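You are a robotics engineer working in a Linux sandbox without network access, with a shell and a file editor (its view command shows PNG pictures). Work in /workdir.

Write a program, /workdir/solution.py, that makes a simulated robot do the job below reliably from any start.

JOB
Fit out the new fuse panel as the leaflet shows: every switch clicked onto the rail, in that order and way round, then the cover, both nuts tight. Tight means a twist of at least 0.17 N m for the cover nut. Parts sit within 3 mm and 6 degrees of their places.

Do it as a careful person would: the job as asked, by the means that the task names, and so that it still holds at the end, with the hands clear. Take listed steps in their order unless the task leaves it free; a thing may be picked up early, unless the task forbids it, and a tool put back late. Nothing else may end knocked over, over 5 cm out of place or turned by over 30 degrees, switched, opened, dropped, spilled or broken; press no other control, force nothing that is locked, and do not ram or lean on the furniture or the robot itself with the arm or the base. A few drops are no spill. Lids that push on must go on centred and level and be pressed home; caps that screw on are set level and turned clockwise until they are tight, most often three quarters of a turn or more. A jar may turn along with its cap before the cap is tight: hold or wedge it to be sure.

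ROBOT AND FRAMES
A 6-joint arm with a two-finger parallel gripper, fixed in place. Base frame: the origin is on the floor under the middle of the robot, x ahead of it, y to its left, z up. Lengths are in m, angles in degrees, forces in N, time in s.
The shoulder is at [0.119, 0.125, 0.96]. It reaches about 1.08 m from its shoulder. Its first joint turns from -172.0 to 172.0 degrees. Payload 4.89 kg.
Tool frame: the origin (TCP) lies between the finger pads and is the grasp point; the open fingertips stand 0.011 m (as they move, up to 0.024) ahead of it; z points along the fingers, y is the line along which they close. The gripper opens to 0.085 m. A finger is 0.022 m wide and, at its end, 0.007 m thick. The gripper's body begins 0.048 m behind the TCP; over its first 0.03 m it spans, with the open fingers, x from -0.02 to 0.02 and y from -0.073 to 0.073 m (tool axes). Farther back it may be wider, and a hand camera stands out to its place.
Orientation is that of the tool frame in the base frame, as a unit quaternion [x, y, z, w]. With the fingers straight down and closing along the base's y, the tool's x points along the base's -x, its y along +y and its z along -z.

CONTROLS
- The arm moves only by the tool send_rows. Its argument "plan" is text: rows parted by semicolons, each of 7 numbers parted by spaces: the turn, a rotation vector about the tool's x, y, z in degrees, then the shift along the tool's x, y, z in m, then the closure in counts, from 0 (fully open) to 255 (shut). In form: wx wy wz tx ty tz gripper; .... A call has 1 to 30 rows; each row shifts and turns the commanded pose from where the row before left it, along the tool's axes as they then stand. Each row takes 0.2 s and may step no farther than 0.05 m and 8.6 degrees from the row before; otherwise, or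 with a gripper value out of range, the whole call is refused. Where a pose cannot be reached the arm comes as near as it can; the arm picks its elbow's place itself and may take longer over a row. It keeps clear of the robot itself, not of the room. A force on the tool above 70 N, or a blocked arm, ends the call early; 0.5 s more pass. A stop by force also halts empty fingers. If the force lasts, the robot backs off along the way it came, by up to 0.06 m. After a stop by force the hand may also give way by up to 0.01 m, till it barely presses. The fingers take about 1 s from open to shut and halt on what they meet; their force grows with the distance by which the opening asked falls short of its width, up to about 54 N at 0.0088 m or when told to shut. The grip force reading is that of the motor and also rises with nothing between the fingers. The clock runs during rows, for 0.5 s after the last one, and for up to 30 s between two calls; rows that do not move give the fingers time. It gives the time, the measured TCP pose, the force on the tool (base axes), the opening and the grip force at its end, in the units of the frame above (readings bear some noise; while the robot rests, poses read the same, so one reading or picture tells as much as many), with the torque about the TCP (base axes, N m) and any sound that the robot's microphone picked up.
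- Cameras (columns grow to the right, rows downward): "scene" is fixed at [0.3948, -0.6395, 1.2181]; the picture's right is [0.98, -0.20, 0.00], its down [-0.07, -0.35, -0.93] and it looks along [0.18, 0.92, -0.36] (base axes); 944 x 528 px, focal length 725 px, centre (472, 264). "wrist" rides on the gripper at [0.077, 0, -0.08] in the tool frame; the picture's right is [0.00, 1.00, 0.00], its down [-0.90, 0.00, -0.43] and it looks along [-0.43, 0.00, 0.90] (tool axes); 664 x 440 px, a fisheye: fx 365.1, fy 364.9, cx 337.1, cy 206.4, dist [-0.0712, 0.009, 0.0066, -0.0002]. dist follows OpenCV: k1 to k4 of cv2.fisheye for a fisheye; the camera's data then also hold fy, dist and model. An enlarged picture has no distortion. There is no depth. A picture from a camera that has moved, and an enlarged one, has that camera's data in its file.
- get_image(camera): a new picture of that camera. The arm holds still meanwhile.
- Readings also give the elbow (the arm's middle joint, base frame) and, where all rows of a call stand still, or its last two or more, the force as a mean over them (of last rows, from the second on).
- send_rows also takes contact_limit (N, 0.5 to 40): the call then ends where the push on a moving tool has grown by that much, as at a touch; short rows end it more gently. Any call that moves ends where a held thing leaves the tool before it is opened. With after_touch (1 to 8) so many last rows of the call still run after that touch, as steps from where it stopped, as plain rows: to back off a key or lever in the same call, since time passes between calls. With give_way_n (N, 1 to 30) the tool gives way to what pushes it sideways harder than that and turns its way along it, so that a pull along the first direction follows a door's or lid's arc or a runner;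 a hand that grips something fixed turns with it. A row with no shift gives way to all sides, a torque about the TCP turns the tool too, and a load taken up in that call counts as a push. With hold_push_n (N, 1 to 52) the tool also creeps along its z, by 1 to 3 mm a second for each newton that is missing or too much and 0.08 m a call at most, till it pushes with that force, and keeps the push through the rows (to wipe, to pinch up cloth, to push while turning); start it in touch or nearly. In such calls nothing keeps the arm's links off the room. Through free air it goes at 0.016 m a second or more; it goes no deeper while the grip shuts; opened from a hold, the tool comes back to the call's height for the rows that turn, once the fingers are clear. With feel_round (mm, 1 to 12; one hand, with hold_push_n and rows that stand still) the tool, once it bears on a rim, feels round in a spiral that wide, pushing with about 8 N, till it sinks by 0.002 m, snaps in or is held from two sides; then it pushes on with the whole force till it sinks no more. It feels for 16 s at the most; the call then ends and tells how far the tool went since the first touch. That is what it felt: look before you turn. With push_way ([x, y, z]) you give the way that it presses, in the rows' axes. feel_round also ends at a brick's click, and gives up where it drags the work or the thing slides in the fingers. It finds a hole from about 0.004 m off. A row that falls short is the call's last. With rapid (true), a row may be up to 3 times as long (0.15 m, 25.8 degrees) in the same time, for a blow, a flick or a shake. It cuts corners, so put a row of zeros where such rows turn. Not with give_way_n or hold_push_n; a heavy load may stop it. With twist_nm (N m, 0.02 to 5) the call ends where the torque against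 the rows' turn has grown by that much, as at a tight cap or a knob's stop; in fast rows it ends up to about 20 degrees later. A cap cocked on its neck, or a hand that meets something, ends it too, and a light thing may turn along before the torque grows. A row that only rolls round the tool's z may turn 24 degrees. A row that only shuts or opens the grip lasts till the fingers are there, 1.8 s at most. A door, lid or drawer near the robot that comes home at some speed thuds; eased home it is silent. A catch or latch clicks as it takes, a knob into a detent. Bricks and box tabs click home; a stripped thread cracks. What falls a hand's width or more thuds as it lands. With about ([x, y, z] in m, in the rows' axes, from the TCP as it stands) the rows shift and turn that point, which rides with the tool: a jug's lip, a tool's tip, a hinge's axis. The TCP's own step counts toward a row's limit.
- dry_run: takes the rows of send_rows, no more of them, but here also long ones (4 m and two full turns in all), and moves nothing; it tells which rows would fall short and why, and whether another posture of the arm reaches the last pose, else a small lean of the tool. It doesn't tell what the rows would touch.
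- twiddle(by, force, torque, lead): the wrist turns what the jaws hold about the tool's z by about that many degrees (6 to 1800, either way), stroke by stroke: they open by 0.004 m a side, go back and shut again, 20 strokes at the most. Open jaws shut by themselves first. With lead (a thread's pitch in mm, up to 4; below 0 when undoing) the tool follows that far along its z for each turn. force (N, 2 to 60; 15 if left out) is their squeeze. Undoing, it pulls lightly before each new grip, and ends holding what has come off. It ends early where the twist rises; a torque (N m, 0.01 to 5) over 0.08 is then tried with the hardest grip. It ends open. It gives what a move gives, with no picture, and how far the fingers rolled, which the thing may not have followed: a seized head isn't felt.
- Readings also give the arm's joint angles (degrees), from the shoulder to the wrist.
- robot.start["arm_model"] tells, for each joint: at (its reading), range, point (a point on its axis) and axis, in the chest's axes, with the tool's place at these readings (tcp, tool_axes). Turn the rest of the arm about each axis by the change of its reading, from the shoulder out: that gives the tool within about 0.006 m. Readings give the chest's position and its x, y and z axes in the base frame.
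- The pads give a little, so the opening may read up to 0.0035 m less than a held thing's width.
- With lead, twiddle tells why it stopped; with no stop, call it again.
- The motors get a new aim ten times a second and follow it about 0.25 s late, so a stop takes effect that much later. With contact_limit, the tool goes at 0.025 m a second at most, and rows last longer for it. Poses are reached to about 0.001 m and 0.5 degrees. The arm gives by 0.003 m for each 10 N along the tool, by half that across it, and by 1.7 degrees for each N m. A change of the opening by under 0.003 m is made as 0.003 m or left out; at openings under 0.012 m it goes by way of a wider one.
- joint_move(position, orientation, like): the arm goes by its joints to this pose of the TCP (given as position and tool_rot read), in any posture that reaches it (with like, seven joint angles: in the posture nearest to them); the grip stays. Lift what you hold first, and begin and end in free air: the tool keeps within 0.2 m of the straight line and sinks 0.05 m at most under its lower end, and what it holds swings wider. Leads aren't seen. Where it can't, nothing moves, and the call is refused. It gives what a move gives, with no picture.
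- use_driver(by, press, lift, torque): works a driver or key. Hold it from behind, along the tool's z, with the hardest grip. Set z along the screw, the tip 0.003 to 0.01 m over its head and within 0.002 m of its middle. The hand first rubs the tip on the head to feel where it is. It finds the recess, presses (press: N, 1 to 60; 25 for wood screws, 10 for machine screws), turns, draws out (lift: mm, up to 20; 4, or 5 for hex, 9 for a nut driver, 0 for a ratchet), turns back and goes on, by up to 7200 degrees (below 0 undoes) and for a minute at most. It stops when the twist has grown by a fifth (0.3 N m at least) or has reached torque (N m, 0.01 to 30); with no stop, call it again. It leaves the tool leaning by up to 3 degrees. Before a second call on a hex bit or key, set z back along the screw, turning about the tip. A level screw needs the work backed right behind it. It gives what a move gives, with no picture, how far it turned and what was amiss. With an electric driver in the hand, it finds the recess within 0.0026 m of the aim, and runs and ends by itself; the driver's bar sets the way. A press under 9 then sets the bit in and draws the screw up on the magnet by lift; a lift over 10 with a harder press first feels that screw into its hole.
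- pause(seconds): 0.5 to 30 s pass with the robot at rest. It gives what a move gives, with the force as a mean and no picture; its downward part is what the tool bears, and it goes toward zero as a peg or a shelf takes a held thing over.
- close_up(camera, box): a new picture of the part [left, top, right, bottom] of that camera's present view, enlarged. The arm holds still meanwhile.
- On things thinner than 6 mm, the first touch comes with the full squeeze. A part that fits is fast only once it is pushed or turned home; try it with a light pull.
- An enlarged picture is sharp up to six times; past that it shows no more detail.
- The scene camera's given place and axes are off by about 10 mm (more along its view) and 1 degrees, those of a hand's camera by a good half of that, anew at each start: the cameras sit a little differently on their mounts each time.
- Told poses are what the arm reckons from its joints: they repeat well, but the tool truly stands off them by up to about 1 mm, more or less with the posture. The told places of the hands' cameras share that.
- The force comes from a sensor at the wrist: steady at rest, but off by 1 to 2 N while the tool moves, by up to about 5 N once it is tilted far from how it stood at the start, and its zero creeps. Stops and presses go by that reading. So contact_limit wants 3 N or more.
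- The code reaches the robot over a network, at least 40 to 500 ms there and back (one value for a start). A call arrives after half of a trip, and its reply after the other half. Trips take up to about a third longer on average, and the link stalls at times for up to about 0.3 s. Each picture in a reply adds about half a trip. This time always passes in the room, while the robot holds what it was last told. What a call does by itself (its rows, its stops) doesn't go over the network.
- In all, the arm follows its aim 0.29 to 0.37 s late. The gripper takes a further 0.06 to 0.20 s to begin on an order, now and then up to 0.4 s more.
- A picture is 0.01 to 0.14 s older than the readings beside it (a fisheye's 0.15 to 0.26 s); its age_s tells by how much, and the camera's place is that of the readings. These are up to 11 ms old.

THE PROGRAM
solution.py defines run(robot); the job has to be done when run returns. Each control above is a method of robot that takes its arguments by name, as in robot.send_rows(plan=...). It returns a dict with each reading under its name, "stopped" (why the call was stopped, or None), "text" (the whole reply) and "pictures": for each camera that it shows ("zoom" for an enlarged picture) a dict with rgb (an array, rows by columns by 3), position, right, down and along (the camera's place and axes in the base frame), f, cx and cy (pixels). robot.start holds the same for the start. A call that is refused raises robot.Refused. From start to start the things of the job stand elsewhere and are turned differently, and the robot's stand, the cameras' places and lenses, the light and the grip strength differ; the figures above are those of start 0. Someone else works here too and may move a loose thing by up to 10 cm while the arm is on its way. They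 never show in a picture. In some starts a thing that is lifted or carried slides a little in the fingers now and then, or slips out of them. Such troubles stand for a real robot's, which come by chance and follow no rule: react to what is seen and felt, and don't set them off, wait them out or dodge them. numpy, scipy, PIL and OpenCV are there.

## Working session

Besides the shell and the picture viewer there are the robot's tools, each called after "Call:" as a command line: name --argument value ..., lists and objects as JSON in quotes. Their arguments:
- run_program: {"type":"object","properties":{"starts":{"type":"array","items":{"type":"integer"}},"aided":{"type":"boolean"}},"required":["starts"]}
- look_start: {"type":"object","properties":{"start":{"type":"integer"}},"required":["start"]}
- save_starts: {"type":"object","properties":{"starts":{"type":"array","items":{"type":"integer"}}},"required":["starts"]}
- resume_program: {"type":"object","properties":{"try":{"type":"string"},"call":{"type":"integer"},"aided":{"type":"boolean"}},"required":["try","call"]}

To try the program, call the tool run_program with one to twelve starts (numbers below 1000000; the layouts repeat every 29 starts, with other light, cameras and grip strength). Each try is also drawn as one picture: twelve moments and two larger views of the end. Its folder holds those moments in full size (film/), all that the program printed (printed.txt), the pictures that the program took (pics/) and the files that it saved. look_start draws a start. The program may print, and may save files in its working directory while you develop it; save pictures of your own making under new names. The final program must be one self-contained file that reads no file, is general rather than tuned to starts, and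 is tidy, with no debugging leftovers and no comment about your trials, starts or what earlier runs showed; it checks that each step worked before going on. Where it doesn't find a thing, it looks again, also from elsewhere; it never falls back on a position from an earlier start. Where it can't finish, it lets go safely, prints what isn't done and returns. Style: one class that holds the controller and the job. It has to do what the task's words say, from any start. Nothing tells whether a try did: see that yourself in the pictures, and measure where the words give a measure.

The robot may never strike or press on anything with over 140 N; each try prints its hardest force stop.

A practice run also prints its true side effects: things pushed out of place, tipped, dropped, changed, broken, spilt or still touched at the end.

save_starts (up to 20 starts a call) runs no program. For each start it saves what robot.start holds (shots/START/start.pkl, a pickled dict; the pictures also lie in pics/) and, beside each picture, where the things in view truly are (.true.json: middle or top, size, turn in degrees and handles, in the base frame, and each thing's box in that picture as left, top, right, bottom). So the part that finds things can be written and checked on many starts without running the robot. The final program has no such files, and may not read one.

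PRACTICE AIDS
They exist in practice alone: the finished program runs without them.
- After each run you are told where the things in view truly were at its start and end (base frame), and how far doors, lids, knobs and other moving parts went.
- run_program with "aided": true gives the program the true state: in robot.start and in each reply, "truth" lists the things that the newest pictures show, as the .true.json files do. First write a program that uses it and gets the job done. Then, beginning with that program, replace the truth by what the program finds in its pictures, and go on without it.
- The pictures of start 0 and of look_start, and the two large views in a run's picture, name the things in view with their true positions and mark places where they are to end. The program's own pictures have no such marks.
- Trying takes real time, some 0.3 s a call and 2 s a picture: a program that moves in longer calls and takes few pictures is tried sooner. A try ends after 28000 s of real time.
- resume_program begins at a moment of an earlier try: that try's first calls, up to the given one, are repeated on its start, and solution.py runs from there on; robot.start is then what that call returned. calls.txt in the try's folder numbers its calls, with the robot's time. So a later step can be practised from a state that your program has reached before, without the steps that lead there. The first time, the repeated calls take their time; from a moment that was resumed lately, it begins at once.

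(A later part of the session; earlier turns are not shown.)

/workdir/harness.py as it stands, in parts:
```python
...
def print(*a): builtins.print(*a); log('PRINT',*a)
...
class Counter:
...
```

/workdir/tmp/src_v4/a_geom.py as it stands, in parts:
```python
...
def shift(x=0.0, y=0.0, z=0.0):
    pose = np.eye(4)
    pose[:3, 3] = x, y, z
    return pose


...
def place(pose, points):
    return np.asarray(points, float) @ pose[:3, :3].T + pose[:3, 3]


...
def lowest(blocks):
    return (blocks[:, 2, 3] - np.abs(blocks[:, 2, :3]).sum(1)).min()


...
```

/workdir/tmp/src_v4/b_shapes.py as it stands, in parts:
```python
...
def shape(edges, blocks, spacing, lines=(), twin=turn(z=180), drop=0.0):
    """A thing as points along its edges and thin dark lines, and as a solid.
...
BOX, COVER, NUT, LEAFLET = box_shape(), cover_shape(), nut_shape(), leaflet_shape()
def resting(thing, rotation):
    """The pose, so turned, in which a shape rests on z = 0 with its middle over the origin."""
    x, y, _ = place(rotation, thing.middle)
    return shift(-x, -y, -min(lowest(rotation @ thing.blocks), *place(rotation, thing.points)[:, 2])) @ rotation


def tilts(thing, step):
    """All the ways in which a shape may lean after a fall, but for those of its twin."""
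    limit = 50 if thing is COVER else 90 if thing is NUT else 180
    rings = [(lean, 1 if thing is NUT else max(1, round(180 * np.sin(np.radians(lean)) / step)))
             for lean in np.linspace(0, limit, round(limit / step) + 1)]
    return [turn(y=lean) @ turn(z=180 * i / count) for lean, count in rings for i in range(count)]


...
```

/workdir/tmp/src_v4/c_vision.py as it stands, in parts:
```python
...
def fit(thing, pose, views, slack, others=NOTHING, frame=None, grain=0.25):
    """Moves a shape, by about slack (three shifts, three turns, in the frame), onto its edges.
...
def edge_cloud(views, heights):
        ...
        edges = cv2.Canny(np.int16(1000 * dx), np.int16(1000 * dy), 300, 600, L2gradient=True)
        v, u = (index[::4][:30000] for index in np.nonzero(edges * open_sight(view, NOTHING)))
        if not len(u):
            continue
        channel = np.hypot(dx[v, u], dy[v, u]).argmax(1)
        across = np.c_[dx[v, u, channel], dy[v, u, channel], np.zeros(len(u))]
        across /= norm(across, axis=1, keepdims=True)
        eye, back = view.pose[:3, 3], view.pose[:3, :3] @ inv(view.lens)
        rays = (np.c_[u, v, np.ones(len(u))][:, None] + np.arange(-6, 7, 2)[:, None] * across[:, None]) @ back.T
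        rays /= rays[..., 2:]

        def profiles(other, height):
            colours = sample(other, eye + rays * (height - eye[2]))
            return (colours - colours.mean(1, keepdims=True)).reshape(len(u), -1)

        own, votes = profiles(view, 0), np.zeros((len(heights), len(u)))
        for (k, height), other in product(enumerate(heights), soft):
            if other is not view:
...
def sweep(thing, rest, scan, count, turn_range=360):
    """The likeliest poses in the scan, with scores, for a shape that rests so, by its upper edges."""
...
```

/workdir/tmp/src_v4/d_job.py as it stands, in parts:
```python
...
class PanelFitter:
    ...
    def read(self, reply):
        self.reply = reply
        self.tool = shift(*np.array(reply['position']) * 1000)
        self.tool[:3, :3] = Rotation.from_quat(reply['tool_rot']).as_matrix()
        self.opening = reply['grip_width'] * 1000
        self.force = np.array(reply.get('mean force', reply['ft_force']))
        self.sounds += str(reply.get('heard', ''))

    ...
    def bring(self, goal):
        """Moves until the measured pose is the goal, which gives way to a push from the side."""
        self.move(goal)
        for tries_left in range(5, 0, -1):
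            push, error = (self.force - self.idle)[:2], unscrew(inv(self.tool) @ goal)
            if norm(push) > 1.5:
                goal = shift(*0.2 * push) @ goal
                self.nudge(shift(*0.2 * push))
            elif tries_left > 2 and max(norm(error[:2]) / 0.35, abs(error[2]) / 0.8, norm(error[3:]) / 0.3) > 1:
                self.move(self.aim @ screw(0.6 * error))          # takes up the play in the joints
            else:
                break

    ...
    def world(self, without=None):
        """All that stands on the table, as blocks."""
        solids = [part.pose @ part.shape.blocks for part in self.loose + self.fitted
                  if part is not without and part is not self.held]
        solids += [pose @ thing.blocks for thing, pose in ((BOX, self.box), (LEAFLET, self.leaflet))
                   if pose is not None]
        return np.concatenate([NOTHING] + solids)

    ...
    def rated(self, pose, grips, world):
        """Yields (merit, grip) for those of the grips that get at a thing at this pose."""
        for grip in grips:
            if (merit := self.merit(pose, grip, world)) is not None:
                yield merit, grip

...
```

```bash
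cd /workdir; sed -n 290,495p src/d_job.py; cat tmp/t_held2.py
```

```text
                slack = [3, 3, 0, 0, 0, min(4, span / 4, 240 / thing.radius)]
                if self.lacks(thing):
                    guesses += [(thing, pose, slack) for _, pose
                                in sweep(thing, resting(thing, rotation), scan, count, span)
                                if self.has_room(thing, pose, known, 5)]
            self.adopt(guesses, views, 0.54)
        for part in [part for part in self.loose if not part.sure]:
            self.search_about(part.pose[:3, 3])

    def search_about(self, spot):
        """Looks closely at the parts near a spot, and for missing ones that lie there in any way."""
        views = self.look_about(spot)
        for part in [part for part in self.loose if norm(part.pose[:2, 3] - spot[:2]) < 130]:
            others, lean = self.world(part), min(5, 300 / part.shape.radius)
            flat, free = (fit(part.shape, part.pose, views, slack, others, grain=0.5)
                          for slack in ([2, 2, 0, 0, 0, lean / 2], [3, 3, 3, lean, lean, lean]))
            part.pose, support, count = free if free[1] > flat[1] + 0.04 else flat
            part.sure = support > 0.5 or (part.sure and count < 30)
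            if not part.sure:
                self.loose = [other for other in self.loose if other is not part]
        if not self.missing():
            return
        known, guesses = self.world(), []
        cloud = edge_cloud(views, self.table + np.arange(-4, 175, 2))
        cloud = cloud[(cloud[:, 2] > self.table + 3.5) & ~inside(cloud[:, :3], grown(known, 3.5))]
        for thing, cell, step in ((COVER, 7, 6), (DOUBLE, 5, 12), (BREAKER, 5, 12), (NUT, 3, 18)):
            if self.lacks(thing):
                size = 340 + 2 * thing.radius
                scan = cloud_scan(cloud, shift(*spot[:2], self.table), (size, size), cell, 100)
                hits = [hit for tilt in tilts(thing, step) for hit in sweep(thing, resting(thing, tilt), scan, 3)]
                poses = (pose for _, pose in sorted(hits, key=lambda hit: -hit[0])
                         if self.has_room(thing, pose, known, 1.6 * cell))
                guesses += [(thing, pose, [0.7 * cell] * 3 + [step / 2] * 3) for pose in islice(poses, 16)]
        self.adopt(guesses, views, 0.46)

    def take_stock(self, views):
        """Finds all loose parts anew, looking from more places as long as any is missing."""
        self.find_leaflet(views)
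        former, self.loose = [part.pose[:3, 3] for part in self.loose], []
        self.search_table(views)
        for spot in self.falls:
            self.search_about(spot)
        for _ in range(2):
            if self.missing():
                self.search_table(self.survey())
        vacated = [spot for spot in former
                   if all(norm(spot[:2] - part.pose[:2, 3]) > 5 for part in self.loose)]
        for spot in [*vacated, *place(self.box, list(product((-130, 130), (-100, 100), [0])))]:
            if self.missing():
                self.search_about(spot)
        if not self.missing() and all(map(self.lies_flat, self.loose)):
            self.falls = []
        spots = corners(self.world())[:, None, :2].astype(np.float32)
        self.outline = cv2.convexHull(np.concatenate([self.outline, spots]))
        self.in_doubt = False

    def lies_flat(self, part):
        on_table = lowest(part.pose @ part.shape.blocks) < self.table + 1.5
        return on_table and np.abs(part.pose[2, :3]).max() > 0.9995

    def confirm(self, part, slack=4.0):
        """Measures a loose part in a new picture, and makes sure that its neighbours haven't moved."""
        view = self.picture()
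        near = [other for other in self.loose
                if other is not part and norm((other.pose - part.pose)[:2, 3]) < 220]
        for other in [part] + near:
            spin = 0 if other.shape is NUT and abs(other.pose[2, 2]) > 0.9 else min(1, 60 / other.shape.radius)
            pose, support, count = fit(other.shape, other.pose, [view], [slack, slack, 0.4, 0, 0, spin * slack],
                                       self.world(other), grain=0.35)
            share, least = (0.1, 0.42) if other is part else (0.3, 0.33)
            if count > share * len(other.shape.points):
                if support < least:
                    raise RuntimeError(f'the {other.kind} part is not where it was')
                if other is part:
                    part.pose = shift(z=part.pose[2, 3] - pose[2, 3]) @ pose
        return view

    def inspect(self, part, view):
        """Checks an upright part's kind and way round from close by; returns whether both held."""
        kind, others, poses = part.kind, self.world(part), (part.pose, part.pose @ part.shape.twin)
        if kind in ORDER:
            as_thought, reverse = (print_contrast(pose, view) for pose in poses)
        else:
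            as_thought, reverse = (fit(part.shape, pose, [view], [1, 1, 0, 0, 0, 0], others)[1] for pose in poses)
        part.pose = poses[int(reverse > as_thought)]
        misfits = label_misfits(part.shape, part.pose, [view], others)
        part.misfits = {name: part.misfits[name] + 4 * misfit for name, misfit in misfits.items()}
        self.share_out_kinds()
        return part.kind == kind and as_thought >= reverse

    def measure_held(self, view):
        """Updates how the held part sits in the fingers; returns whether the picture showed it."""
        pads = self.tool @ shift(z=fingertip(self.opening) - 8)
        spin = {'nut': 0, 'cover': 0.5}.get(self.held.kind, 0.6)
        near, far = (fit(self.held.shape, self.tool @ self.in_hand, [view], slack, self.world(), pads)
                     for slack in ([0.6, 0.6, 0.6, 0.6, 1, spin], [7, 1, 7, 1, 12, spin]))
        pose, support, _ = far if far[1] > near[1] + 0.04 else near
        if support > 0.48:
            self.in_hand = inv(self.tool) @ pose
        return support > 0.48

    def held_well(self):
        """Whether the held part still sits so in the fingers that it can be fitted."""
        tips = place(inv(self.in_hand), [(x, 0, fingertip(self.opening)) for x in (-11, 11)])
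        (x, _, z), slope = tips.mean(0), abs(tips[0, 2] - tips[1, 2])
        if self.held.shape is NUT:
            return slope < 1.5 and abs(self.in_hand[0, 3]) < 4 and 3 < z < 11
        if self.held.shape is COVER:
            return slope < 3 and z < 14
        return slope < 3 and z < NOSE_TOP - 10 and x - 11 > -self.held.shape.half - 0.3

    def sight(self):
        """Measures the held part and returns the box's pose, both from one picture."""
        view = self.picture()
        if not (self.measure_held(view) and self.held_well()):
            raise RuntimeError(f'the {self.held.kind} part has shifted in the fingers')
        panel = joined([BOX] + [part.shape for part in self.fitted],
                       [np.eye(4)] + [inv(self.box) @ part.pose for part in self.fitted])
        carried = self.tool @ self.in_hand
        box, support, count = fit(panel, self.box, [view], [1, 1, 0.7, 0.15, 0.15, 0.2],
                                  grown(carried @ self.held.shape.blocks, 1), shift(*carried[:3, 3]))
        return box if support > 0.4 and count > 60 else self.box

    def in_place(self, part):
        """Whether a picture, or else a closer look from all sides, shows a part where it belongs."""
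        def shown_by(views):
            pose, support, _ = fit(part.shape, part.pose, views, [1.5, 1.5, 2, 1, 1, 1], self.world(part))
            error = unscrew(inv(part.pose) @ pose)
            return support > 0.42 and np.abs(error).max() < 2.2

        return shown_by([self.picture()]) or shown_by(self.look_about(part.pose[:3, 3]))

    # ------------------------------------------------------------ planning

    def merit(self, pose, grip, world):
        """How well the hand gets at a thing at this pose with this grip; None if it can't."""
        if not from_above(shift(z=-self.table) @ pose, grip):
            return None
        tool = pose @ grip.tool
        arms = [posture(p) for p in (tool, tool @ shift(z=-APPROACH), shift(z=40) @ tool)]
        if not all(arms) or max(abs(arm.roll) for arm in arms) > ROLL_LIMIT - 3:
            return None
        stretch = max(arm.stretch for arm in arms)
        hand = np.concatenate([tool @ hand_blocks(grip.opening, APPROACH), arms[0].links, arms[1].links])
        gap = clearance(hand, world, 12)
        if gap < 1.5 or stretch > 798:
            return None
        between = place(tool, [(x, y, 18) for x in (0, 15) for y in (-10, 10)])
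        blind = hidden(between, (tool @ CAMERA)[:3, 3], world).mean()
        failures = sum(norm((tool - miss)[:3] * [60, 60, 60, 1]) < 25 for miss in self.misses)
        return (grip.merit + gap / 6 - 1 - (1 + tool[2, 2]) - max(stretch - 770, 0) / 50
                - 2 * blind - failures)

    def rated(self, pose, grips, world):
        """Yields (merit, grip) for those of the grips that get at a thing at this pose."""
        for grip in grips:
            if (merit := self.merit(pose, grip, world)) is not None:
                yield merit, grip

    def free_spots(self, near, world):
        """Clear spots on the table, the nearest first."""
        spots = place(self.box, list(product(range(-600, 601, 35), range(-280, 400, 35), [0])))
        for spot in sorted([np.r_[near[:2], self.table], *spots], key=lambda spot: norm(spot - near)):
            if (cv2.pointPolygonTest(self.outline, (spot[0], spot[1]), True) > 35
                    and clearance(shift(*spot) @ block(-9, 9, -9, 9, 0, 30)[None], world) > 18):
                yield spot

    def moves(self, part, pose, steps, cramped=False, keep_clear=NOTHING):
        """Yields (merit, grip, new pose): first moves of so many that end in a fitting grip."""
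        world, choices = self.world(part), []
        for rest, groups in ways_to_set_down(part.kind, cramped)[-1 if steps == 1 else 0:]:
            if part is self.held and pose is part.pose:
                picks = [(0, changed(self.grip, tool=inv(self.in_hand)))]
            else:
                picks = [pick for group in groups for pick in islice(self.rated(pose, group, world), 1)]
            choices += [(rest, sorted(picks, key=lambda pick: -pick[0])[:14])] * bool(picks)
        taken = np.concatenate([world, keep_clear])
        for spot in self.free_spots(place(pose, part.shape.middle), taken) if choices else ():
            for (rest, picks), yaw in product(choices, range(0, 360, 30)):
                goal = shift(*spot) @ turn(z=yaw) @ rest
                if clearance(goal @ part.shape.blocks, taken, 20) < 16:
                    continue
                release = shift(z=part.shape.drop) @ goal
                both = [(pick + put, grip) for pick, grip in picks for put, _ in self.rated(release, [grip], world)]
                then = both and (list(self.rated(goal, fitting_grips(part.kind), world)) if steps == 1
                                 else list(islice(self.moves(part, goal, steps - 1), 1)))
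                if then:
                    merit, grip = max(both, key=lambda pair: pair[0])
                    change = unscrew(inv(pose) @ goal)
                    effort = norm(change[:3]) / 300 + norm(change[3:]) / 200
                    yield merit + max(option[0] for option in then) - effort - 1.5, grip, goal

    def plan_move(self, part, keep_clear=NOTHING):
        """A grip and a new pose that bring a part nearer to being fitted; None if there are none."""
        plans = []
        for cramped, steps, count in ((False, 1, 40), (False, 2, 8), (True, 1, 40), (True, 2, 8), (True, 3, 2)):
            if not plans or (not cramped and max(plan[0] for plan in plans) < -2.5):
                plans += islice(self.moves(part, part.pose, steps, cramped, keep_clear), count)
        return max(plans, key=lambda plan: plan[0])[1:] if plans else None

    def next_move(self, kind):
        """The part to take up next, the grip, and where to set it down (None: it is to be fitted)."""
        wanted = [part for part in self.loose if part.kind == kind]
        askew = sorted((part for part in self.loose if not self.lies_flat(part)),
                       key=lambda part: -place(part.pose, part.shape.middle)[2])
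        for parts in [[part] for part in askew] + [wanted]:
import sys,glob
exec(open('/workdir/lib.py').read())
for d in sorted(glob.glob('/workdir/runs/*')):
    n=int(d.split('/')[-1].split('_')[0])
    if not 32<=n<=42 or not glob.glob(d+'/fits.pkl'): continue
    r='%d_%s'%(n,d.split('start')[1]); F=[f for f in load_fits(r) if f['by']=='measure_held']
    for a,b in zip(F,F[1:]):
        if a['n']==b['n'] and a['slack'][0]<1 and b['slack'][0]>1 and (b['r'][1]>a['r'][1]+0.08 or a['r'][1]<0.5):
            v=load_view(r,a['n']); sl=list(b['slack']); sl[4]=2
            m=fit(a['thing'],a['pose'],[v],sl,*a['a']); fr=a['a'][1]
            mv=lambda p:unscrew(inv(fr)@p@inv(a['pose'])@fr)[[0,2,4]].round(1)
            print(r,a['n'],a['nm'],'near %.2f mid %.2f far %.2f'%(a['r'][1],m[1],b['r'][1]),mv(m[0]),mv(b['r'][0]))
```

```bash
cd /workdir; timeout 550 python3 tmp/t_held2.py 2>&1 | tail -70
```

```text
32_12 85 dbl near 0.25 mid 0.61 far 0.60 [ 0.4  7.1 -0.7] [-0.2  6.7  0.1]
32_12 109 dbl near 0.59 mid 0.59 far 0.67 [ 0.5  0.7 -0.7] [-1.   2.2  7.5]
32_12 286 brk near 0.50 mid 0.47 far 0.73 [-0.3 -0.4  0.3] [-0.8  1.4 11.1]
32_12 324 brk near 0.23 mid 0.60 far 0.50 [-0.8 11.3  0.6] [0.5 8.8 0.1]
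32_12 327 brk near 0.50 mid 0.60 far 0.60 [-1.2  3.3 -0.2] [-1.2  3.3 -0.2]
32_12 489 brk near 0.23 mid 0.58 far 0.56 [ 0.4 10.1 -0.3] [0.  9.8 0.3]
32_14 267 brk near 0.47 mid 0.63 far 0.65 [-0.8  1.5 -3.1] [-0.1  0.3 -4.7]
32_14 312 brk near 0.31 mid 0.55 far 0.53 [-0.   5.2 -0.4] [-0.1  5.8  0.7]
32_15 64 dbl near 0.32 mid 0.64 far 0.60 [-0.1  6.9 -1.1] [-0.5  6.4 -0.4]
32_15 112 dbl near 0.35 mid 0.66 far 0.66 [-1.5  6.7  0.4] [-1.5  6.7  0.4]
32_16 328 brk near 0.47 mid 0.47 far 0.47 [ 0.3  0.7 -0.6] [-0.2  0.1  0.2]
32_17 310 brk near 0.62 mid 0.81 far 0.82 [ 0.2  1.2 -4.3] [ 0.2  1.1 -4.5]
32_17 558 brk near 0.34 mid 0.60 far 0.60 [ 0.1  3.6 -1.5] [ 0.1  3.6 -1.5]
33_12 850 nut near 0.73 mid 0.81 far 0.83 [-0.7 -0.4 -0. ] [-1.  -0.  -0.1]
35_21 815 brk near 0.41 mid 0.65 far 0.65 [-7.3  9.4  0. ] [-7.3  9.4  0. ]
35_21 833 brk near 0.53 mid 0.57 far 0.68 [ 1.3 -1.3  0.3] [-0.7  2.7 11.6]
35_21 1118 brk near 0.49 mid 0.55 far 0.65 [ 1.5 -1.   0. ] [-0.8  2.8 12.3]
37_27 45 dbl near 0.50 mid 0.60 far 0.60 [-1.4  2.2 -0.6] [-1.4  2.2 -0.6]
37_27 185 brk near 0.54 mid 0.74 far 0.69 [-2.   4.1 -2.8] [-1.5  2.5 -2.8]
37_27 228 brk near 0.29 mid 0.66 far 0.64 [ 0.3  6.8 -1.7] [-0.2  6.4 -0.9]
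37_60 215 brk near 0.21 mid 0.49 far 0.35 [-0.1 11.9  0.1] [-6.5  0.  12.5]
37_60 426 brk near 0.56 mid 0.59 far 0.73 [ 1.6 -1.8  0.4] [-1.1  3.4 13.2]
37_60 503 brk near 0.33 mid 0.57 far 0.57 [-0.1  3.9 -0.6] [-0.1  3.8 -0.6]
38_61 129 dbl near 0.45 mid 0.56 far 0.56 [ 0.3  3.6 -0.8] [ 0.3  3.5 -0.8]
38_61 301 brk near 0.49 mid 0.49 far 0.49 [ 0.5  0.7 -0.8] [-0.   0.3  0.2]
38_62 256 brk near 0.23 mid 0.65 far 0.28 [-0.3 13.1  0.2] [-1.  -9.1 12. ]
38_62 259 brk near 0.22 mid 0.66 far 0.33 [-0.8 13.   0.2] [-7.5 -0.6 12.8]
38_62 260 brk near 0.23 mid 0.65 far 0.33 [-0.8 13.   0.2] [-6.2 -2.3 12.2]
38_62 468 brk near 0.32 mid 0.67 far 0.60 [-0.3  5.3 -0.6] [ 1.6  2.6 -1.3]
38_62 471 brk near 0.53 mid 0.67 far 0.66 [-1.3  3.1 -0.4] [-2.2  4.2  3. ]
38_63 335 brk near 0.54 mid 0.62 far 0.64 [ 0.1  2.9 -1.2] [-0.4  2.6 -0.4]
38_63 383 brk near 0.25 mid 0.62 far 0.62 [ 0.2  6.5 -0.3] [ 0.2  6.5 -0.3]
38_65 109 dbl near 0.22 mid 0.70 far 0.70 [-8.8 10.7 -1.9] [-8.8 10.7 -2. ]
38_65 254 brk near 0.59 mid 0.71 far 0.71 [ 1.2  0.7 -0.9] [ 1.2  0.7 -0.9]
38_65 277 brk near 0.58 mid 0.60 far 0.76 [-0.4  0.2  0. ] [-0.5  1.7 10.3]
38_66 83 dbl near 0.29 mid 0.59 far 0.59 [ 1.   6.6 -0.7] [0.5 6.1 0.1]
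38_66 196 brk near 0.21 mid 0.57 far 0.38 [-0.4 14.2  0.4] [-2.2 -5.3 12.1]
38_66 199 brk near 0.23 mid 0.62 far 0.62 [-0.2 14.1  0.4] [-0.2 14.1  0.4]
38_66 260 brk near 0.27 mid 0.62 far 0.60 [ 0.1  7.  -1.1] [-0.6  7.5  1.1]
38_66 360 brk near 0.35 mid 0.60 far 0.59 [-0.   4.6 -1.6] [-0.5  4.1 -0.9]
39_66 260 brk near 0.25 mid 0.64 far 0.66 [ 0.4  6.7 -1.3] [-0.1  6.3 -0.4]
39_66 355 brk near 0.32 mid 0.62 far 0.61 [ 0.6  4.4 -0.8] [ 0.2  3.9 -0.1]
41_69 63 dbl near 0.32 mid 0.63 far 0.63 [ 2.5  2.4 -2.1] [ 2.6  2.3 -2.2]
41_69 278 brk near 0.37 mid 0.66 far 0.67 [ 0.6  5.4 -1.4] [ 0.6  5.3 -1.6]
41_70 375 cov near 0.64 mid 0.72 far 0.73 [ 0.  -1.4 -0.1] [ 0.  -1.4 -0.2]
42_72 168 brk near 0.45 mid 0.71 far 0.66 [ 0.3  5.  -0.8] [ 0.3  4.9 -0.9]
42_74 131 dbl near 0.32 mid 0.64 far 0.61 [ 7.6 11.9  0.4] [ 7.4 12.3  0.3]
42_74 396 brk near 0.36 mid 0.60 far 0.59 [0.2 4.3 0.1] [0.2 4.2 0.1]
42_75 126 dbl near 0.38 mid 0.67 far 0.67 [0.5 5.1 0.4] [0.5 5.1 0.4]
42_75 225 brk near 0.60 mid 0.56 far 0.75 [-1.6  3.7  1. ] [-0.5  2.1 10.6]
```

```bash
cd /workdir; cp -r src tmp/src_v5; python3 - <<'E'
p='src/d_job.py'; s=open(p).read()
old=s[s.index("        near, far = (fit(self.held.shape"):s.index("        if support > 0.48:\n            self.in_hand")]
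new='''        slacks = [0.6, 0.6, 0.6, 0.6, 1, spin], [7, 1, 7, 1, 2, spin], [7, 1, 7, 1, 12, spin]
        fits = [fit(self.held.shape, self.tool @ self.in_hand, [view], slack, self.world(), pads)
                for slack in slacks]
        doubts = 0, 0.05, 0.27                    # a slide, and a tilt still more, has to be borne out
        pose, support, _ = fits[np.argmax([found[1] - doubt for found, doubt in zip(fits, doubts)])]
'''
s=s.replace(old,new); open(p,'w').write(s)
E
awk 'length>110{print FILENAME":"FNR": "length}' src/*.py; python3 -m pyflakes --version; cat src/[a-d]_*.py > tmp/final.py; python3 - <<'E'
import ast,re,collections
s=open('/workdir/tmp/final.py').read(); t=ast.parse(s)
names=collections.Counter()
for n in ast.walk(t):
    if isinstance(n,ast.Name) and isinstance(n.ctx,ast.Load): names[n.id]+=1
    if isinstance(n,ast.Attribute) and isinstance(n.ctx,ast.Load): names[n.attr]+=1
defs=[]
for n in ast.walk(t):
    if isinstance(n,(ast.FunctionDef,ast.ClassDef)): defs.append(n.name)
    if isinstance(n,ast.Name) and isinstance(n.ctx,ast.Store): defs.append(n.id)
    if isinstance(n,ast.Attribute) and isinstance(n.ctx,ast.Store): defs.append(n.attr)
    if isinstance(n,(ast.Import,ast.ImportFrom)): defs+= [a.asname or a.name for a in n.names]
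    if isinstance(n,ast.arg): defs.append(n.arg)
print(sorted({d for d in defs if not names[d]}))
# per function unused locals
for f in ast.walk(t):
    if isinstance(f,ast.FunctionDef):
        st={n.id for n in ast.walk(f) if isinstance(n,ast.Name) and isinstance(n.ctx,ast.Store)}|{a.arg for a in f.args.args}
        ld={n.id for n in ast.walk(f) if isinstance(n,ast.Name) and isinstance(n.ctx,ast.Load)}
        if st-ld-{'_'}: print(f.name,st-ld)
E
```

```text
src/b_shapes.py:145: 112
src/c_vision.py:183: 112
src/d_job.py:91: 112
src/d_job.py:319: 114
src/d_job.py:356: 111
src/d_job.py:357: 112
src/d_job.py:373: 114
src/d_job.py:475: 116
src/d_job.py:487: 112
['_', '__init__']
python3.13: No module named pyflakes
```

```bash
cd /workdir; python3 - <<'E'
def rep(p,a,b):
    s=open(p).read(); assert s.count(a)==1,(p,a,s.count(a)); open(p,'w').write(s.replace(a,b))
rep('src/b_shapes.py','''    return shift(-x, -y, -min(lowest(rotation @ thing.blocks), *place(rotation, thing.points)[:, 2])) @ rotation
''','''    bottom = min(lowest(rotation @ thing.blocks), *place(rotation, thing.points)[:, 2])
    return shift(-x, -y, -bottom) @ rotation
''')
rep('src/c_vision.py','''        rays = (np.c_[u, v, np.ones(len(u))][:, None] + np.arange(-6, 7, 2)[:, None] * across[:, None]) @ back.T
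''','''        pixels = np.c_[u, v, np.ones(len(u))][:, None] + np.arange(-6, 7, 2)[:, None] * across[:, None]
        rays = pixels @ back.T
''')
p='src/d_job.py'
rep(p,'''            elif tries_left > 2 and max(norm(error[:2]) / 0.35, abs(error[2]) / 0.8, norm(error[3:]) / 0.3) > 1:
''','''            elif tries_left > 2 and (norm(error[:2]) > 0.35 or abs(error[2]) > 0.8 or norm(error[3:]) > 0.3):
''')
rep(p,'''                hits = [hit for tilt in tilts(thing, step) for hit in sweep(thing, resting(thing, tilt), scan, 3)]
''','''                hits = [hit for tilt in tilts(thing, step)
                        for hit in sweep(thing, resting(thing, tilt), scan, 3)]
''')
rep(p,'''            spin = 0 if other.shape is NUT and abs(other.pose[2, 2]) > 0.9 else min(1, 60 / other.shape.radius)
            pose, support, count = fit(other.shape, other.pose, [view], [slack, slack, 0.4, 0, 0, spin * slack],
''','''            is_round = other.shape is NUT and abs(other.pose[2, 2]) > 0.9
            spin = 0 if is_round else slack * min(1, 60 / other.shape.radius)
            pose, support, count = fit(other.shape, other.pose, [view], [slack, slack, 0.4, 0, 0, spin],
''')
rep(p,'''            as_thought, reverse = (fit(part.shape, pose, [view], [1, 1, 0, 0, 0, 0], others)[1] for pose in poses)
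''','''            as_thought, reverse = (fit(part.shape, pose, [view], [1, 1, 0, 0, 0, 0], others)[1]
                                   for pose in poses)
''')
rep(p,'''                both = [(pick + put, grip) for pick, grip in picks for put, _ in self.rated(release, [grip], world)]
''','''                both = [(pick + put, grip) for pick, grip in picks
                        for put, _ in self.rated(release, [grip], world)]
''')
rep(p,'''        for cramped, steps, count in ((False, 1, 40), (False, 2, 8), (True, 1, 40), (True, 2, 8), (True, 3, 2)):
''','''        searches = (False, 1, 40), (False, 2, 8), (True, 1, 40), (True, 2, 8), (True, 3, 2)
        for cramped, steps, count in searches:
''')
E
awk 'length>110{print FILENAME":"FNR": "length}' src/*.py; cat src/[a-d]_*.py > tmp/final.py; python3 -c "
import importlib.util,time
t=time.time(); s=importlib.util.spec_from_file_location('f','/workdir/tmp/final.py'); m=importlib.util.module_from_spec(s); s.loader.exec_module(m); print(time.time()-t)"; cat solution.py; cat summ.py; df -h /workdir | tail -1; free -g
```

```text
0.3811643123626709
exec(open('/workdir/harness.py').read())
def run(robot): Dev(robot).run()
# summ.py first last : one block per run with the troubles
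import sys,glob,re
a=int(sys.argv[1]); b=int(sys.argv[2]) if len(sys.argv)>2 else a
for d in sorted(glob.glob('/workdir/runs/*')):
    n=int(d.split('/')[-1].split('_')[0])
    if a<=n<=b:
        L=open(d+'/log.txt').read().split('\n'); print(d.split('/')[-1],'picks',sum(l.startswith('GRASP') for l in L),'snaps',sum('snap' in l for l in L))
        for i,l in enumerate(L):
            if l.startswith('PRINT'):
                prev=[x for x in L[:i] if x.startswith('  #')][-1]
                print('   L%d'%(i+1),prev.split()[0],re.search(r'\[[^\]]*\]',prev).group(0),l[6:])
/dev/vda        252G   14G   68G  17% /
               total        used        free      shared  buff/cache   available
Mem:               3           0           3           0           0           3
Swap:              0           0           0
```

Call:
run_program --starts '[78,79,80,81,82,83]'

```text
start 78: the program ran to its end; ended at 1188 s after 629 calls; force stops 0; side effects: none; picture: runs/043_start78/film.png
truly, at the start (base frame, m): fuse panel cover middle [0.479, 0.277, 0.749], turned -49.0 degrees; main switch middle [0.955, 0.121, 0.758], turned -26.0 degrees; earth trip switch middle [0.511, 0.74, 0.758], turned -117.0 degrees; grey breaker middle [0.389, 0.585, 0.779], turned -46.0 degrees; grey breaker middle [0.916, 0.197, 0.779], turned -51.0 degrees; blue breaker middle [0.721, 0.181, 0.779], turned -50.0 degrees; blue breaker middle [0.387, 0.707, 0.779], turned -8.0 degrees; orange breaker middle [0.77, 0.121, 0.779], turned -61.0 degrees; green breaker middle [0.341, 0.445, 0.779], turned -49.0 degrees; yellow breaker middle [0.211, 0.514, 0.779], turned -38.0 degrees; green breaker middle [0.851, 0.257, 0.779], turned -27.0 degrees; cover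 nut middle [0.35, 0.811, 0.747], turned -79.0 degrees; cover nut middle [0.777, 0.274, 0.747], turned 40.0 degrees
truly, at the end (base frame, m): fuse panel cover middle [0.615, 0.404, 0.815], turned -45.0 degrees; main switch middle [0.551, 0.467, 0.796], turned -45.0 degrees; earth trip switch middle [0.577, 0.442, 0.796], turned -45.0 degrees; grey breaker middle [0.596, 0.422, 0.796], turned -45.0 degrees; grey breaker middle [0.609, 0.409, 0.796], turned -45.0 degrees; blue breaker middle [0.634, 0.384, 0.796], turned -45.0 degrees; blue breaker middle [0.622, 0.397, 0.796], turned -45.0 degrees; orange breaker middle [0.647, 0.371, 0.796], turned -45.0 degrees; green breaker middle [0.66, 0.358, 0.796], turned -45.0 degrees; yellow breaker middle [0.673, 0.345, 0.796], turned -45.0 degrees; green breaker middle [0.686, 0.332, 0.796], turned -45.0 degrees; cover nut middle [0.52, 0.499, 0.816], turned 162.0 degrees; cover nut middle [0.711, 0.308, 0.816], turned 71.0 degrees; fuse panel leaflet middle [0.865, 0.481, 0.873], turned -44.0 degrees
The panel is fitted out.

start 79: the program ran to its end; ended at 1349 s after 651 calls; force stops 0; side effects: none; picture: runs/043_start79/film.png
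truly, at the start (base frame, m): fuse panel cover middle [0.451, 0.306, 0.749], turned -44.0 degrees; main switch middle [0.811, 0.348, 0.758], turned 121.0 degrees; earth trip switch middle [0.268, 0.736, 0.758], turned 95.0 degrees; grey breaker middle [0.296, 0.552, 0.779], turned -38.0 degrees; grey breaker middle [0.884, 0.178, 0.779], turned -8.0 degrees; blue breaker middle [0.743, 0.247, 0.779], turned -36.0 degrees; blue breaker middle [0.379, 0.69, 0.779], turned -72.0 degrees; orange breaker middle [0.599, 0.095, 0.779], turned -38.0 degrees; green breaker middle [0.364, 0.501, 0.779], turned -24.0 degrees; yellow breaker middle [0.185, 0.543, 0.779], turned -16.0 degrees; green breaker middle [0.758, 0.17, 0.779], turned -66.0 degrees; cover nut middle [0.301, 0.458, 0.747], turned 157.0 degrees; cover nut middle [0.751, 0.032, 0.747], turned -22.0 degrees
truly, at the end (base frame, m): fuse panel cover middle [0.58, 0.44, 0.815], turned -45.0 degrees; main switch middle [0.515, 0.503, 0.796], turned -45.0 degrees; earth trip switch middle [0.541, 0.477, 0.796], turned -45.0 degrees; grey breaker middle [0.573, 0.445, 0.796], turned -45.0 degrees; grey breaker middle [0.561, 0.458, 0.796], turned -45.0 degrees; blue breaker middle [0.586, 0.432, 0.796], turned -45.0 degrees; blue breaker middle [0.599, 0.419, 0.796], turned -45.0 degrees; orange breaker middle [0.612, 0.406, 0.796], turned -45.0 degrees; green breaker middle [0.625, 0.393, 0.796], turned -45.0 degrees; yellow breaker middle [0.638, 0.38, 0.796], turned -45.0 degrees; green breaker middle [0.651, 0.368, 0.796], turned -45.0 degrees; cover nut middle [0.484, 0.534, 0.816], turned 42.0 degrees; cover nut middle [0.675, 0.343, 0.816], turned -172.0 degrees; fuse panel leaflet middle [0.702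, 0.674, 0.873], turned -58.0 degrees
The panel is fitted out.

start 80: the program ran to its end; ended at 1408 s after 719 calls; force stops 0; side effects: none; picture: runs/043_start80/film.png
truly, at the start (base frame, m): fuse panel cover middle [0.584, 0.178, 0.749], turned 140.0 degrees; main switch middle [0.994, -0.03, 0.758], turned 109.0 degrees; earth trip switch middle [0.539, 0.624, 0.758], turned -132.0 degrees; grey breaker middle [0.41, 0.318, 0.779], turned -58.0 degrees; grey breaker middle [0.848, 0.163, 0.779], turned -77.0 degrees; blue breaker middle [0.745, 0.063, 0.779], turned -55.0 degrees; blue breaker middle [0.418, 0.467, 0.779], turned -28.0 degrees; orange breaker middle [0.77, 0.004, 0.779], turned -73.0 degrees; green breaker middle [0.474, 0.422, 0.779], turned -35.0 degrees; yellow breaker middle [0.373, 0.509, 0.779], turned -61.0 degrees; green breaker middle [0.945, 0.114, 0.779], turned -31.0 degrees; cover nut middle [0.499, 0.548, 0.747], turned -104.0 degrees; cover nut middle [0.763, -0.095, 0.747], turned 143.0 degrees
truly, at the end (base frame, m): fuse panel cover middle [0.686, 0.333, 0.815], turned -45.0 degrees; main switch middle [0.622, 0.397, 0.796], turned -45.0 degrees; earth trip switch middle [0.647, 0.371, 0.796], turned -45.0 degrees; grey breaker middle [0.679, 0.339, 0.796], turned -45.0 degrees; grey breaker middle [0.667, 0.352, 0.796], turned -45.0 degrees; blue breaker middle [0.705, 0.313, 0.796], turned -45.0 degrees; blue breaker middle [0.692, 0.326, 0.796], turned -45.0 degrees; orange breaker middle [0.718, 0.3, 0.796], turned -45.0 degrees; green breaker middle [0.731, 0.287, 0.796], turned -46.0 degrees; yellow breaker middle [0.744, 0.274, 0.796], turned -45.0 degrees; green breaker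 middle [0.757, 0.262, 0.796], turned -45.0 degrees; cover nut middle [0.781, 0.237, 0.816], turned 94.0 degrees; cover nut middle [0.59, 0.428, 0.816], turned 13.0 degrees; fuse panel leaflet middle [0.94, 0.447, 0.873], turned -56.0 degrees
switch 10 (green): the green part slipped out of the fingers
The panel is fitted out.

start 81: the program ran to its end; ended at 1240 s after 692 calls; force stops 0; side effects: none; picture: runs/043_start81/film.png
truly, at the start (base frame, m): fuse panel cover middle [0.568, 0.191, 0.749], turned -44.0 degrees; main switch middle [0.91, 0.175, 0.779], turned 161.0 degrees; earth trip switch middle [0.592, 0.513, 0.758], turned 40.0 degrees; grey breaker middle [0.387, 0.381, 0.779], turned -42.0 degrees; grey breaker middle [0.976, 0.028, 0.779], turned -29.0 degrees; blue breaker middle [0.732, 0.003, 0.779], turned -8.0 degrees; blue breaker middle [0.531, 0.591, 0.779], turned -37.0 degrees; orange breaker middle [0.83, 0.08, 0.779], turned -78.0 degrees; green breaker middle [0.5, 0.422, 0.779], turned -21.0 degrees; yellow breaker middle [0.387, 0.487, 0.779], turned -73.0 degrees; green breaker middle [1.02, 0.138, 0.779], turned -49.0 degrees; cover nut middle [0.352, 0.559, 0.747], turned 149.0 degrees; cover nut middle [0.969, -0.104, 0.747], turned -39.0 degrees
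truly, at the end (base frame, m): fuse panel cover middle [0.723, 0.297, 0.815], turned -45.0 degrees; main switch middle [0.657, 0.361, 0.796], turned -45.0 degrees; earth trip switch middle [0.683, 0.336, 0.796], turned -45.0 degrees; grey breaker middle [0.702, 0.316, 0.796], turned -45.0 degrees; grey breaker middle [0.715, 0.303, 0.796], turned -45.0 degrees; blue breaker middle [0.741, 0.278, 0.796], turned -46.0 degrees; blue breaker middle [0.728, 0.291, 0.796], turned -45.0 degrees; orange breaker middle [0.753, 0.265, 0.796], turned -45.0 degrees; green breaker middle [0.766, 0.252, 0.796], turned -45.0 degrees; yellow breaker middle [0.779, 0.239, 0.796], turned -45.0 degrees; green breaker middle [0.792, 0.226, 0.796], turned -45.0 degrees; cover nut middle [0.626, 0.392, 0.816], turned 19.0 degrees; cover nut middle [0.817, 0.202, 0.816], turned 161.0 degrees; fuse panel leaflet middle [0.906, 0.441, 0.873], turned -40.0 degrees
switch 2 (black): the black part is not where it was
The panel is fitted out.

start 82: the program ran to its end; ended at 2204 s after 1089 calls; force stops 0; side effects: none; picture: runs/043_start82/film.png
truly, at the start (base frame, m): fuse panel cover middle [0.516, 0.241, 0.749], turned -39.0 degrees; main switch middle [0.784, 0.179, 0.758], turned 53.0 degrees; earth trip switch middle [0.349, 0.677, 0.758], turned -72.0 degrees; grey breaker middle [0.449, 0.504, 0.779], turned -63.0 degrees; grey breaker middle [0.96, 0.151, 0.779], turned -30.0 degrees; blue breaker middle [0.688, 0.098, 0.779], turned -76.0 degrees; blue breaker middle [0.484, 0.709, 0.779], turned -31.0 degrees; orange breaker middle [0.813, 0.078, 0.779], turned -58.0 degrees; green breaker middle [0.364, 0.434, 0.779], turned -45.0 degrees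; yellow breaker middle [0.43, 0.575, 0.779], turned -52.0 degrees; green breaker middle [0.901, 0.175, 0.779], turned -26.0 degrees; cover nut middle [0.296, 0.502, 0.747], turned 19.0 degrees; cover nut middle [0.767, -0.068, 0.747], turned 62.0 degrees
truly, at the end (base frame, m): fuse panel cover middle [0.65, 0.368, 0.815], turned -45.0 degrees; main switch middle [0.586, 0.432, 0.796], turned -45.0 degrees; earth trip switch middle [0.612, 0.406, 0.796], turned -45.0 degrees; grey breaker middle [0.631, 0.387, 0.796], turned -45.0 degrees; grey breaker middle [0.644, 0.374, 0.796], turned -45.0 degrees; blue breaker middle [0.67, 0.348, 0.796], turned -45.0 degrees; blue breaker middle [0.657, 0.361, 0.796], turned -45.0 degrees; orange breaker middle [0.683, 0.336, 0.796], turned -45.0 degrees; green breaker middle [0.696, 0.323, 0.796], turned -45.0 degrees; yellow breaker middle [0.708, 0.31, 0.796], turned -45.0 degrees; green breaker middle [0.721, 0.297, 0.796], turned -45.0 degrees; cover nut middle [0.555, 0.463, 0.816], turned -103.0 degrees; cover nut middle [0.746, 0.272, 0.816], turned 77.0 degrees; fuse panel leaflet middle [0.868, 0.545, 0.873], turned -32.0 degrees
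switch 2 (black): the black part slipped out of the fingers
switch 4 (grey): the grey part slipped out of the fingers
switch 4 (grey): the grey part slipped out of the fingers
switch 10 (green): the green part slipped out of the fingers
starting the left nut: the nut part has shifted in the fingers
starting the left nut: the nut part slipped out of the fingers
The panel is fitted out.

start 83: the program ran to its end; ended at 1286 s after 643 calls; force stops 0; side effects: none; picture: runs/043_start83/film.png
truly, at the start (base frame, m): fuse panel cover middle [0.439, 0.303, 0.749], turned -45.0 degrees; main switch middle [1.011, 0.265, 0.758], turned -29.0 degrees; earth trip switch middle [0.254, 0.72, 0.758], turned -36.0 degrees; grey breaker middle [0.222, 0.493, 0.779], turned -22.0 degrees; grey breaker middle [0.852, 0.154, 0.779], turned -64.0 degrees; blue breaker middle [0.604, 0.205, 0.779], turned -44.0 degrees; blue breaker middle [0.342, 0.646, 0.779], turned -56.0 degrees; orange breaker middle [0.731, 0.153, 0.779], turned -52.0 degrees; green breaker middle [0.307, 0.469, 0.779], turned -67.0 degrees; yellow breaker middle [0.397, 0.612, 0.779], turned -61.0 degrees; green breaker middle [0.775, 0.255, 0.779], turned -14.0 degrees; cover nut middle [0.257, 0.399, 0.747], turned 25.0 degrees; cover nut middle [0.819, 0.205, 0.747], turned 139.0 degrees
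truly, at the end (base frame, m): fuse panel cover middle [0.58, 0.438, 0.815], turned -45.0 degrees; main switch middle [0.515, 0.503, 0.796], turned -45.0 degrees; earth trip switch middle [0.541, 0.477, 0.796], turned -45.0 degrees; grey breaker middle [0.561, 0.458, 0.796], turned -45.0 degrees; grey breaker middle [0.573, 0.445, 0.796], turned -45.0 degrees; blue breaker middle [0.586, 0.432, 0.796], turned -44.0 degrees; blue breaker middle [0.599, 0.419, 0.796], turned -45.0 degrees; orange breaker middle [0.612, 0.406, 0.796], turned -45.0 degrees; green breaker middle [0.625, 0.393, 0.796], turned -45.0 degrees; yellow breaker middle [0.638, 0.38, 0.796], turned -45.0 degrees; green breaker middle [0.651, 0.368, 0.796], turned -45.0 degrees; cover nut middle [0.675, 0.343, 0.816], turned -121.0 degrees; cover nut middle [0.484, 0.534, 0.816], turned 22.0 degrees; fuse panel leaflet middle [0.854, 0.539, 0.873], turned -37.0 degrees
The panel is fitted out.
```

```bash
cd /workdir; python3 summ.py 43; cat solution.py; grep -n -B14 "PRINT switch 2" runs/043_start81/log.txt | cut -c1-170
```

```text
043_start78 picks 16 snaps 10
   L981 #629 [135.   -0.4 260.4] The panel is fitted out.
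043_start79 picks 17 snaps 10
   L1037 #651 [135.8   0.  260.4] The panel is fitted out.
043_start80 picks 17 snaps 10
   L584 #347 [174.7   0.8 172.5] switch 10 (green): the green part slipped out of the fingers
   L1002 #719 [134.8  -0.2 259.9] The panel is fitted out.
043_start81 picks 18 snaps 10
   L64 #60 [-281.    49.6   95.4] switch 2 (black): the black part is not where it was
   L1056 #692 [134.   -0.4 260. ] The panel is fitted out.
043_start82 picks 29 snaps 10
   L204 #123 [-355.7    3.3  186.7] switch 2 (black): the black part slipped out of the fingers
   L419 #256 [279.3   1.  110.5] switch 4 (grey): the grey part slipped out of the fingers
   L526 #340 [218.2  61.4 186.3] switch 4 (grey): the grey part slipped out of the fingers
   L889 #568 [343.   49.4 122. ] switch 10 (green): the green part slipped out of the fingers
   L1082 #729 [-134.4    0.8  137.4] starting the left nut: the nut part has shifted in the fingers
   L1125 #768 [-215.5   -0.1   69.7] starting the left nut: the nut part slipped out of the fingers
   L1462 #1089 [134.3  -0.5 260. ] The panel is fitted out.
043_start83 picks 16 snaps 10
   L1004 #643 [134.3  -0.2 259.8] The panel is fitted out.
exec(open('/workdir/harness.py').read())
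def run(robot): Dev(robot).run()
50-LET_GO #55
51-  #56 t112 2  [-89.7  -0.3  89.1] lag [-0.5 -0.1 -0.5] [-0.02  0.25  0.11] F [0.5 0.9 0.2] w50.4    
52-  #57 t114 5  [-88.5  -0.8 149.1] lag [-0.1 -1.  -0.5] [-0.02  0.25  0.11] F [0.2 0.2 0.3] w50.4    
53-IN_PLACE #57 red
54-      fit dbl sup 0.62 n 238 [ 0.44 -0.09 -0.87  0.27  0.1  -0.09]
55-   in place True
56-STEP #58 switch 2 (black)
57-PLAN_MOVE #58 black
58-   plan 2.4s width 47 grip [ 17.49 -35.    23.5  -69.28 -69.28  69.28] goal [-240.    107.18   17.93   58.07  -75.75   58.07]
59-REACH #58 black
60-  #59 t118 2  [-88.6  -0.9 149. ] lag [-0.1 -1.1 -0.6] [-0.02  0.25  0.11] F [0.4 0.5 0.1] w56.3    
61-  #60 t124 29  [-281.    49.6   95.4] lag [-0.6  0.1 -0. ] [ 0.12 -0.32  0.03] F [0.2 1.  0.2] w56.3    
62-CONFIRM #60 black
63-      fit dbl sup 0.08 n 178 [ 0.01 -0.68  0.93 -0.03  0.   -0.  ]
64:PRINT switch 2 (black): the black part is not where it was
```

View /workdir/runs/043_start82/film.png

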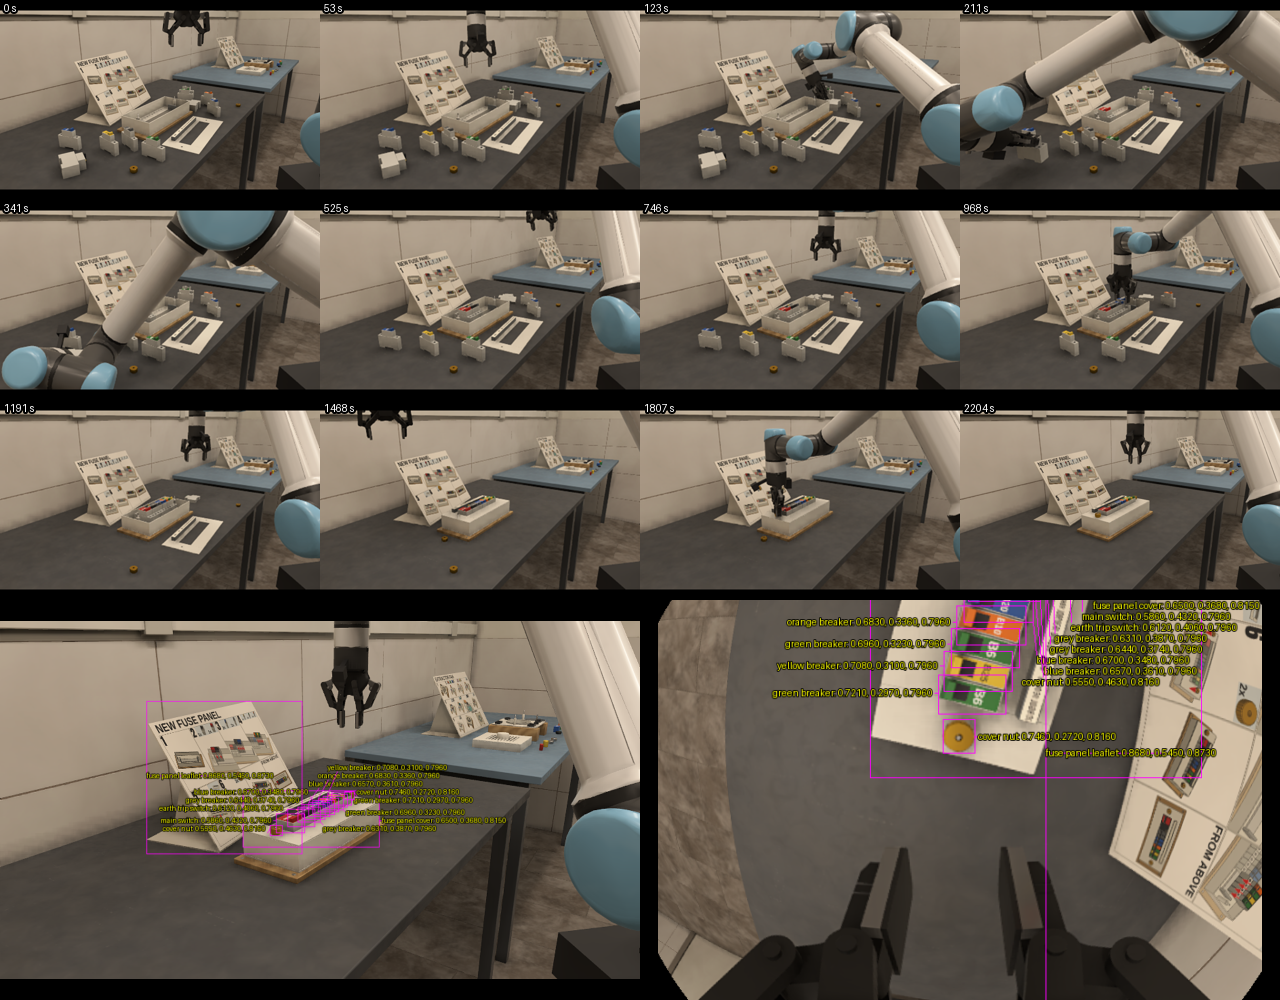

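```bash
cd /workdir; cp solution.py tmp/dev_wrapper.py; cp -r src tmp/src_v6; cat src/[a-d]_*.py > solution.py; wc solution.py; python3 -m py_compile solution.py && echo ok; grep -n -E "open\(|pickle|truth|import os|exec\(|print\(" solution.py; grep -n "#" solution.py | grep -v -- "-----" | cut -c1-140 | sed 's/  */ /g'
cat > check.py <<'E'
# check.py run : reads the true end places from the run's reply, if saved, else lists the folder
import sys,glob,os
for d in sorted(glob.glob('/workdir/runs/%03d_*'%int(sys.argv[1]))): print(d,[f for f in os.listdir(d) if not f.endswith('.pkl')])
E
python3 check.py 43
```

```text
 1556  9810 78506 solution.py
ok
1529:                print(f'{name}: {trouble}')
1552:        print('Not done: ' + ', '.join(name for name, _ in steps) if steps else 'The panel is fitted out.')
117: if len(blocks) > 1 and len(blocks) * len(points) > 30000: # by halves, to save memory
130:DOWN = turn(y=180) # fingers down, closing along y
136:APPROACH = 60.0 # the straight way in to a grip
176: if pan > np.radians(30) and rise > np.radians(103): # the elbow would meet the body
222: 'yellow': (1.11, 0.98, 0.40)} # as shares of the body's white
223:WIDE = ('red', 'black') # the main switch and the earth trip take two ways each
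224:WAY = 18.2 # pitch along the rail
228:UPRIGHT, SIDE, END = np.eye(4), turn(y=90), turn(x=90) # how a part may rest
395: aside = 0 if kind in WIDE else 4.5 # keeps the fingers off the switch to the left
749: vividness = np.array([[0.7], [0.85], [1], [1.15], [1.3]]) # cameras differ in it
762:TABLE = 740.0 # a first guess; the box gives the height
764:TIGHT = 0.24 # N m; the job asks for at least 0.17
765:SHY = 0.8 # a switch is aimed so far off its neighbour
775: self.aim, self.closure = self.tool, 0 # what the arm and the fingers were last told
776: self.idle = self.force # the force reading in free air
777: self.mount = np.eye(4) # the wrist camera's error on its mount
779: self.outline = np.zeros((0, 1, 2), np.float32) # all within it is table
780: self.loose, self.fitted = [], [] # parts: shape, pose, kind, misfits of the label
783: self.in_doubt = False # whether the loose parts have to be found anew
784: self.falls = [] # spots where a part may have come down askew
785: self.misses = [] # tool poses of grips that went wrong
827: return self.send(poses + [goal] * (0 if limits else 2), **limits) # still rows to settle
849: self.move(self.aim @ screw(0.6 * error)) # takes up the play in the joints
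1147: doubts = 0, 0.05, 0.27 # a slide, and a tilt still more, has to be borne out
1267: for part in wanted: # hemmed in: a neighbour has to go
1300: self.in_hand[1, 3] -= (inv(self.tool) @ part.pose @ grip.tool)[1, 3] # the fingers centre it
1331: self.misses.append(part.pose @ grip.tool) # stays there if this goes wrong
1463: wound = min(range(0, 360, 5), # the yaw that leaves the last joint most of a turn
/workdir/runs/043_start78 ['log.txt', 'film', 'calls.txt', 'solution.py', 'printed.txt', 'pics', 'film.png']
/workdir/runs/043_start79 ['log.txt', 'film', 'calls.txt', 'solution.py', 'printed.txt', 'pics', 'film.png']
/workdir/runs/043_start80 ['log.txt', 'film', 'calls.txt', 'solution.py', 'printed.txt', 'pics', 'film.png']
/workdir/runs/043_start81 ['log.txt', 'film', 'calls.txt', 'solution.py', 'printed.txt', 'pics', 'film.png']
/workdir/runs/043_start82 ['log.txt', 'film', 'calls.txt', 'solution.py', 'printed.txt', 'pics', 'film.png']
/workdir/runs/043_start83 ['log.txt', 'film', 'calls.txt', 'solution.py', 'printed.txt', 'pics', 'film.png']
```

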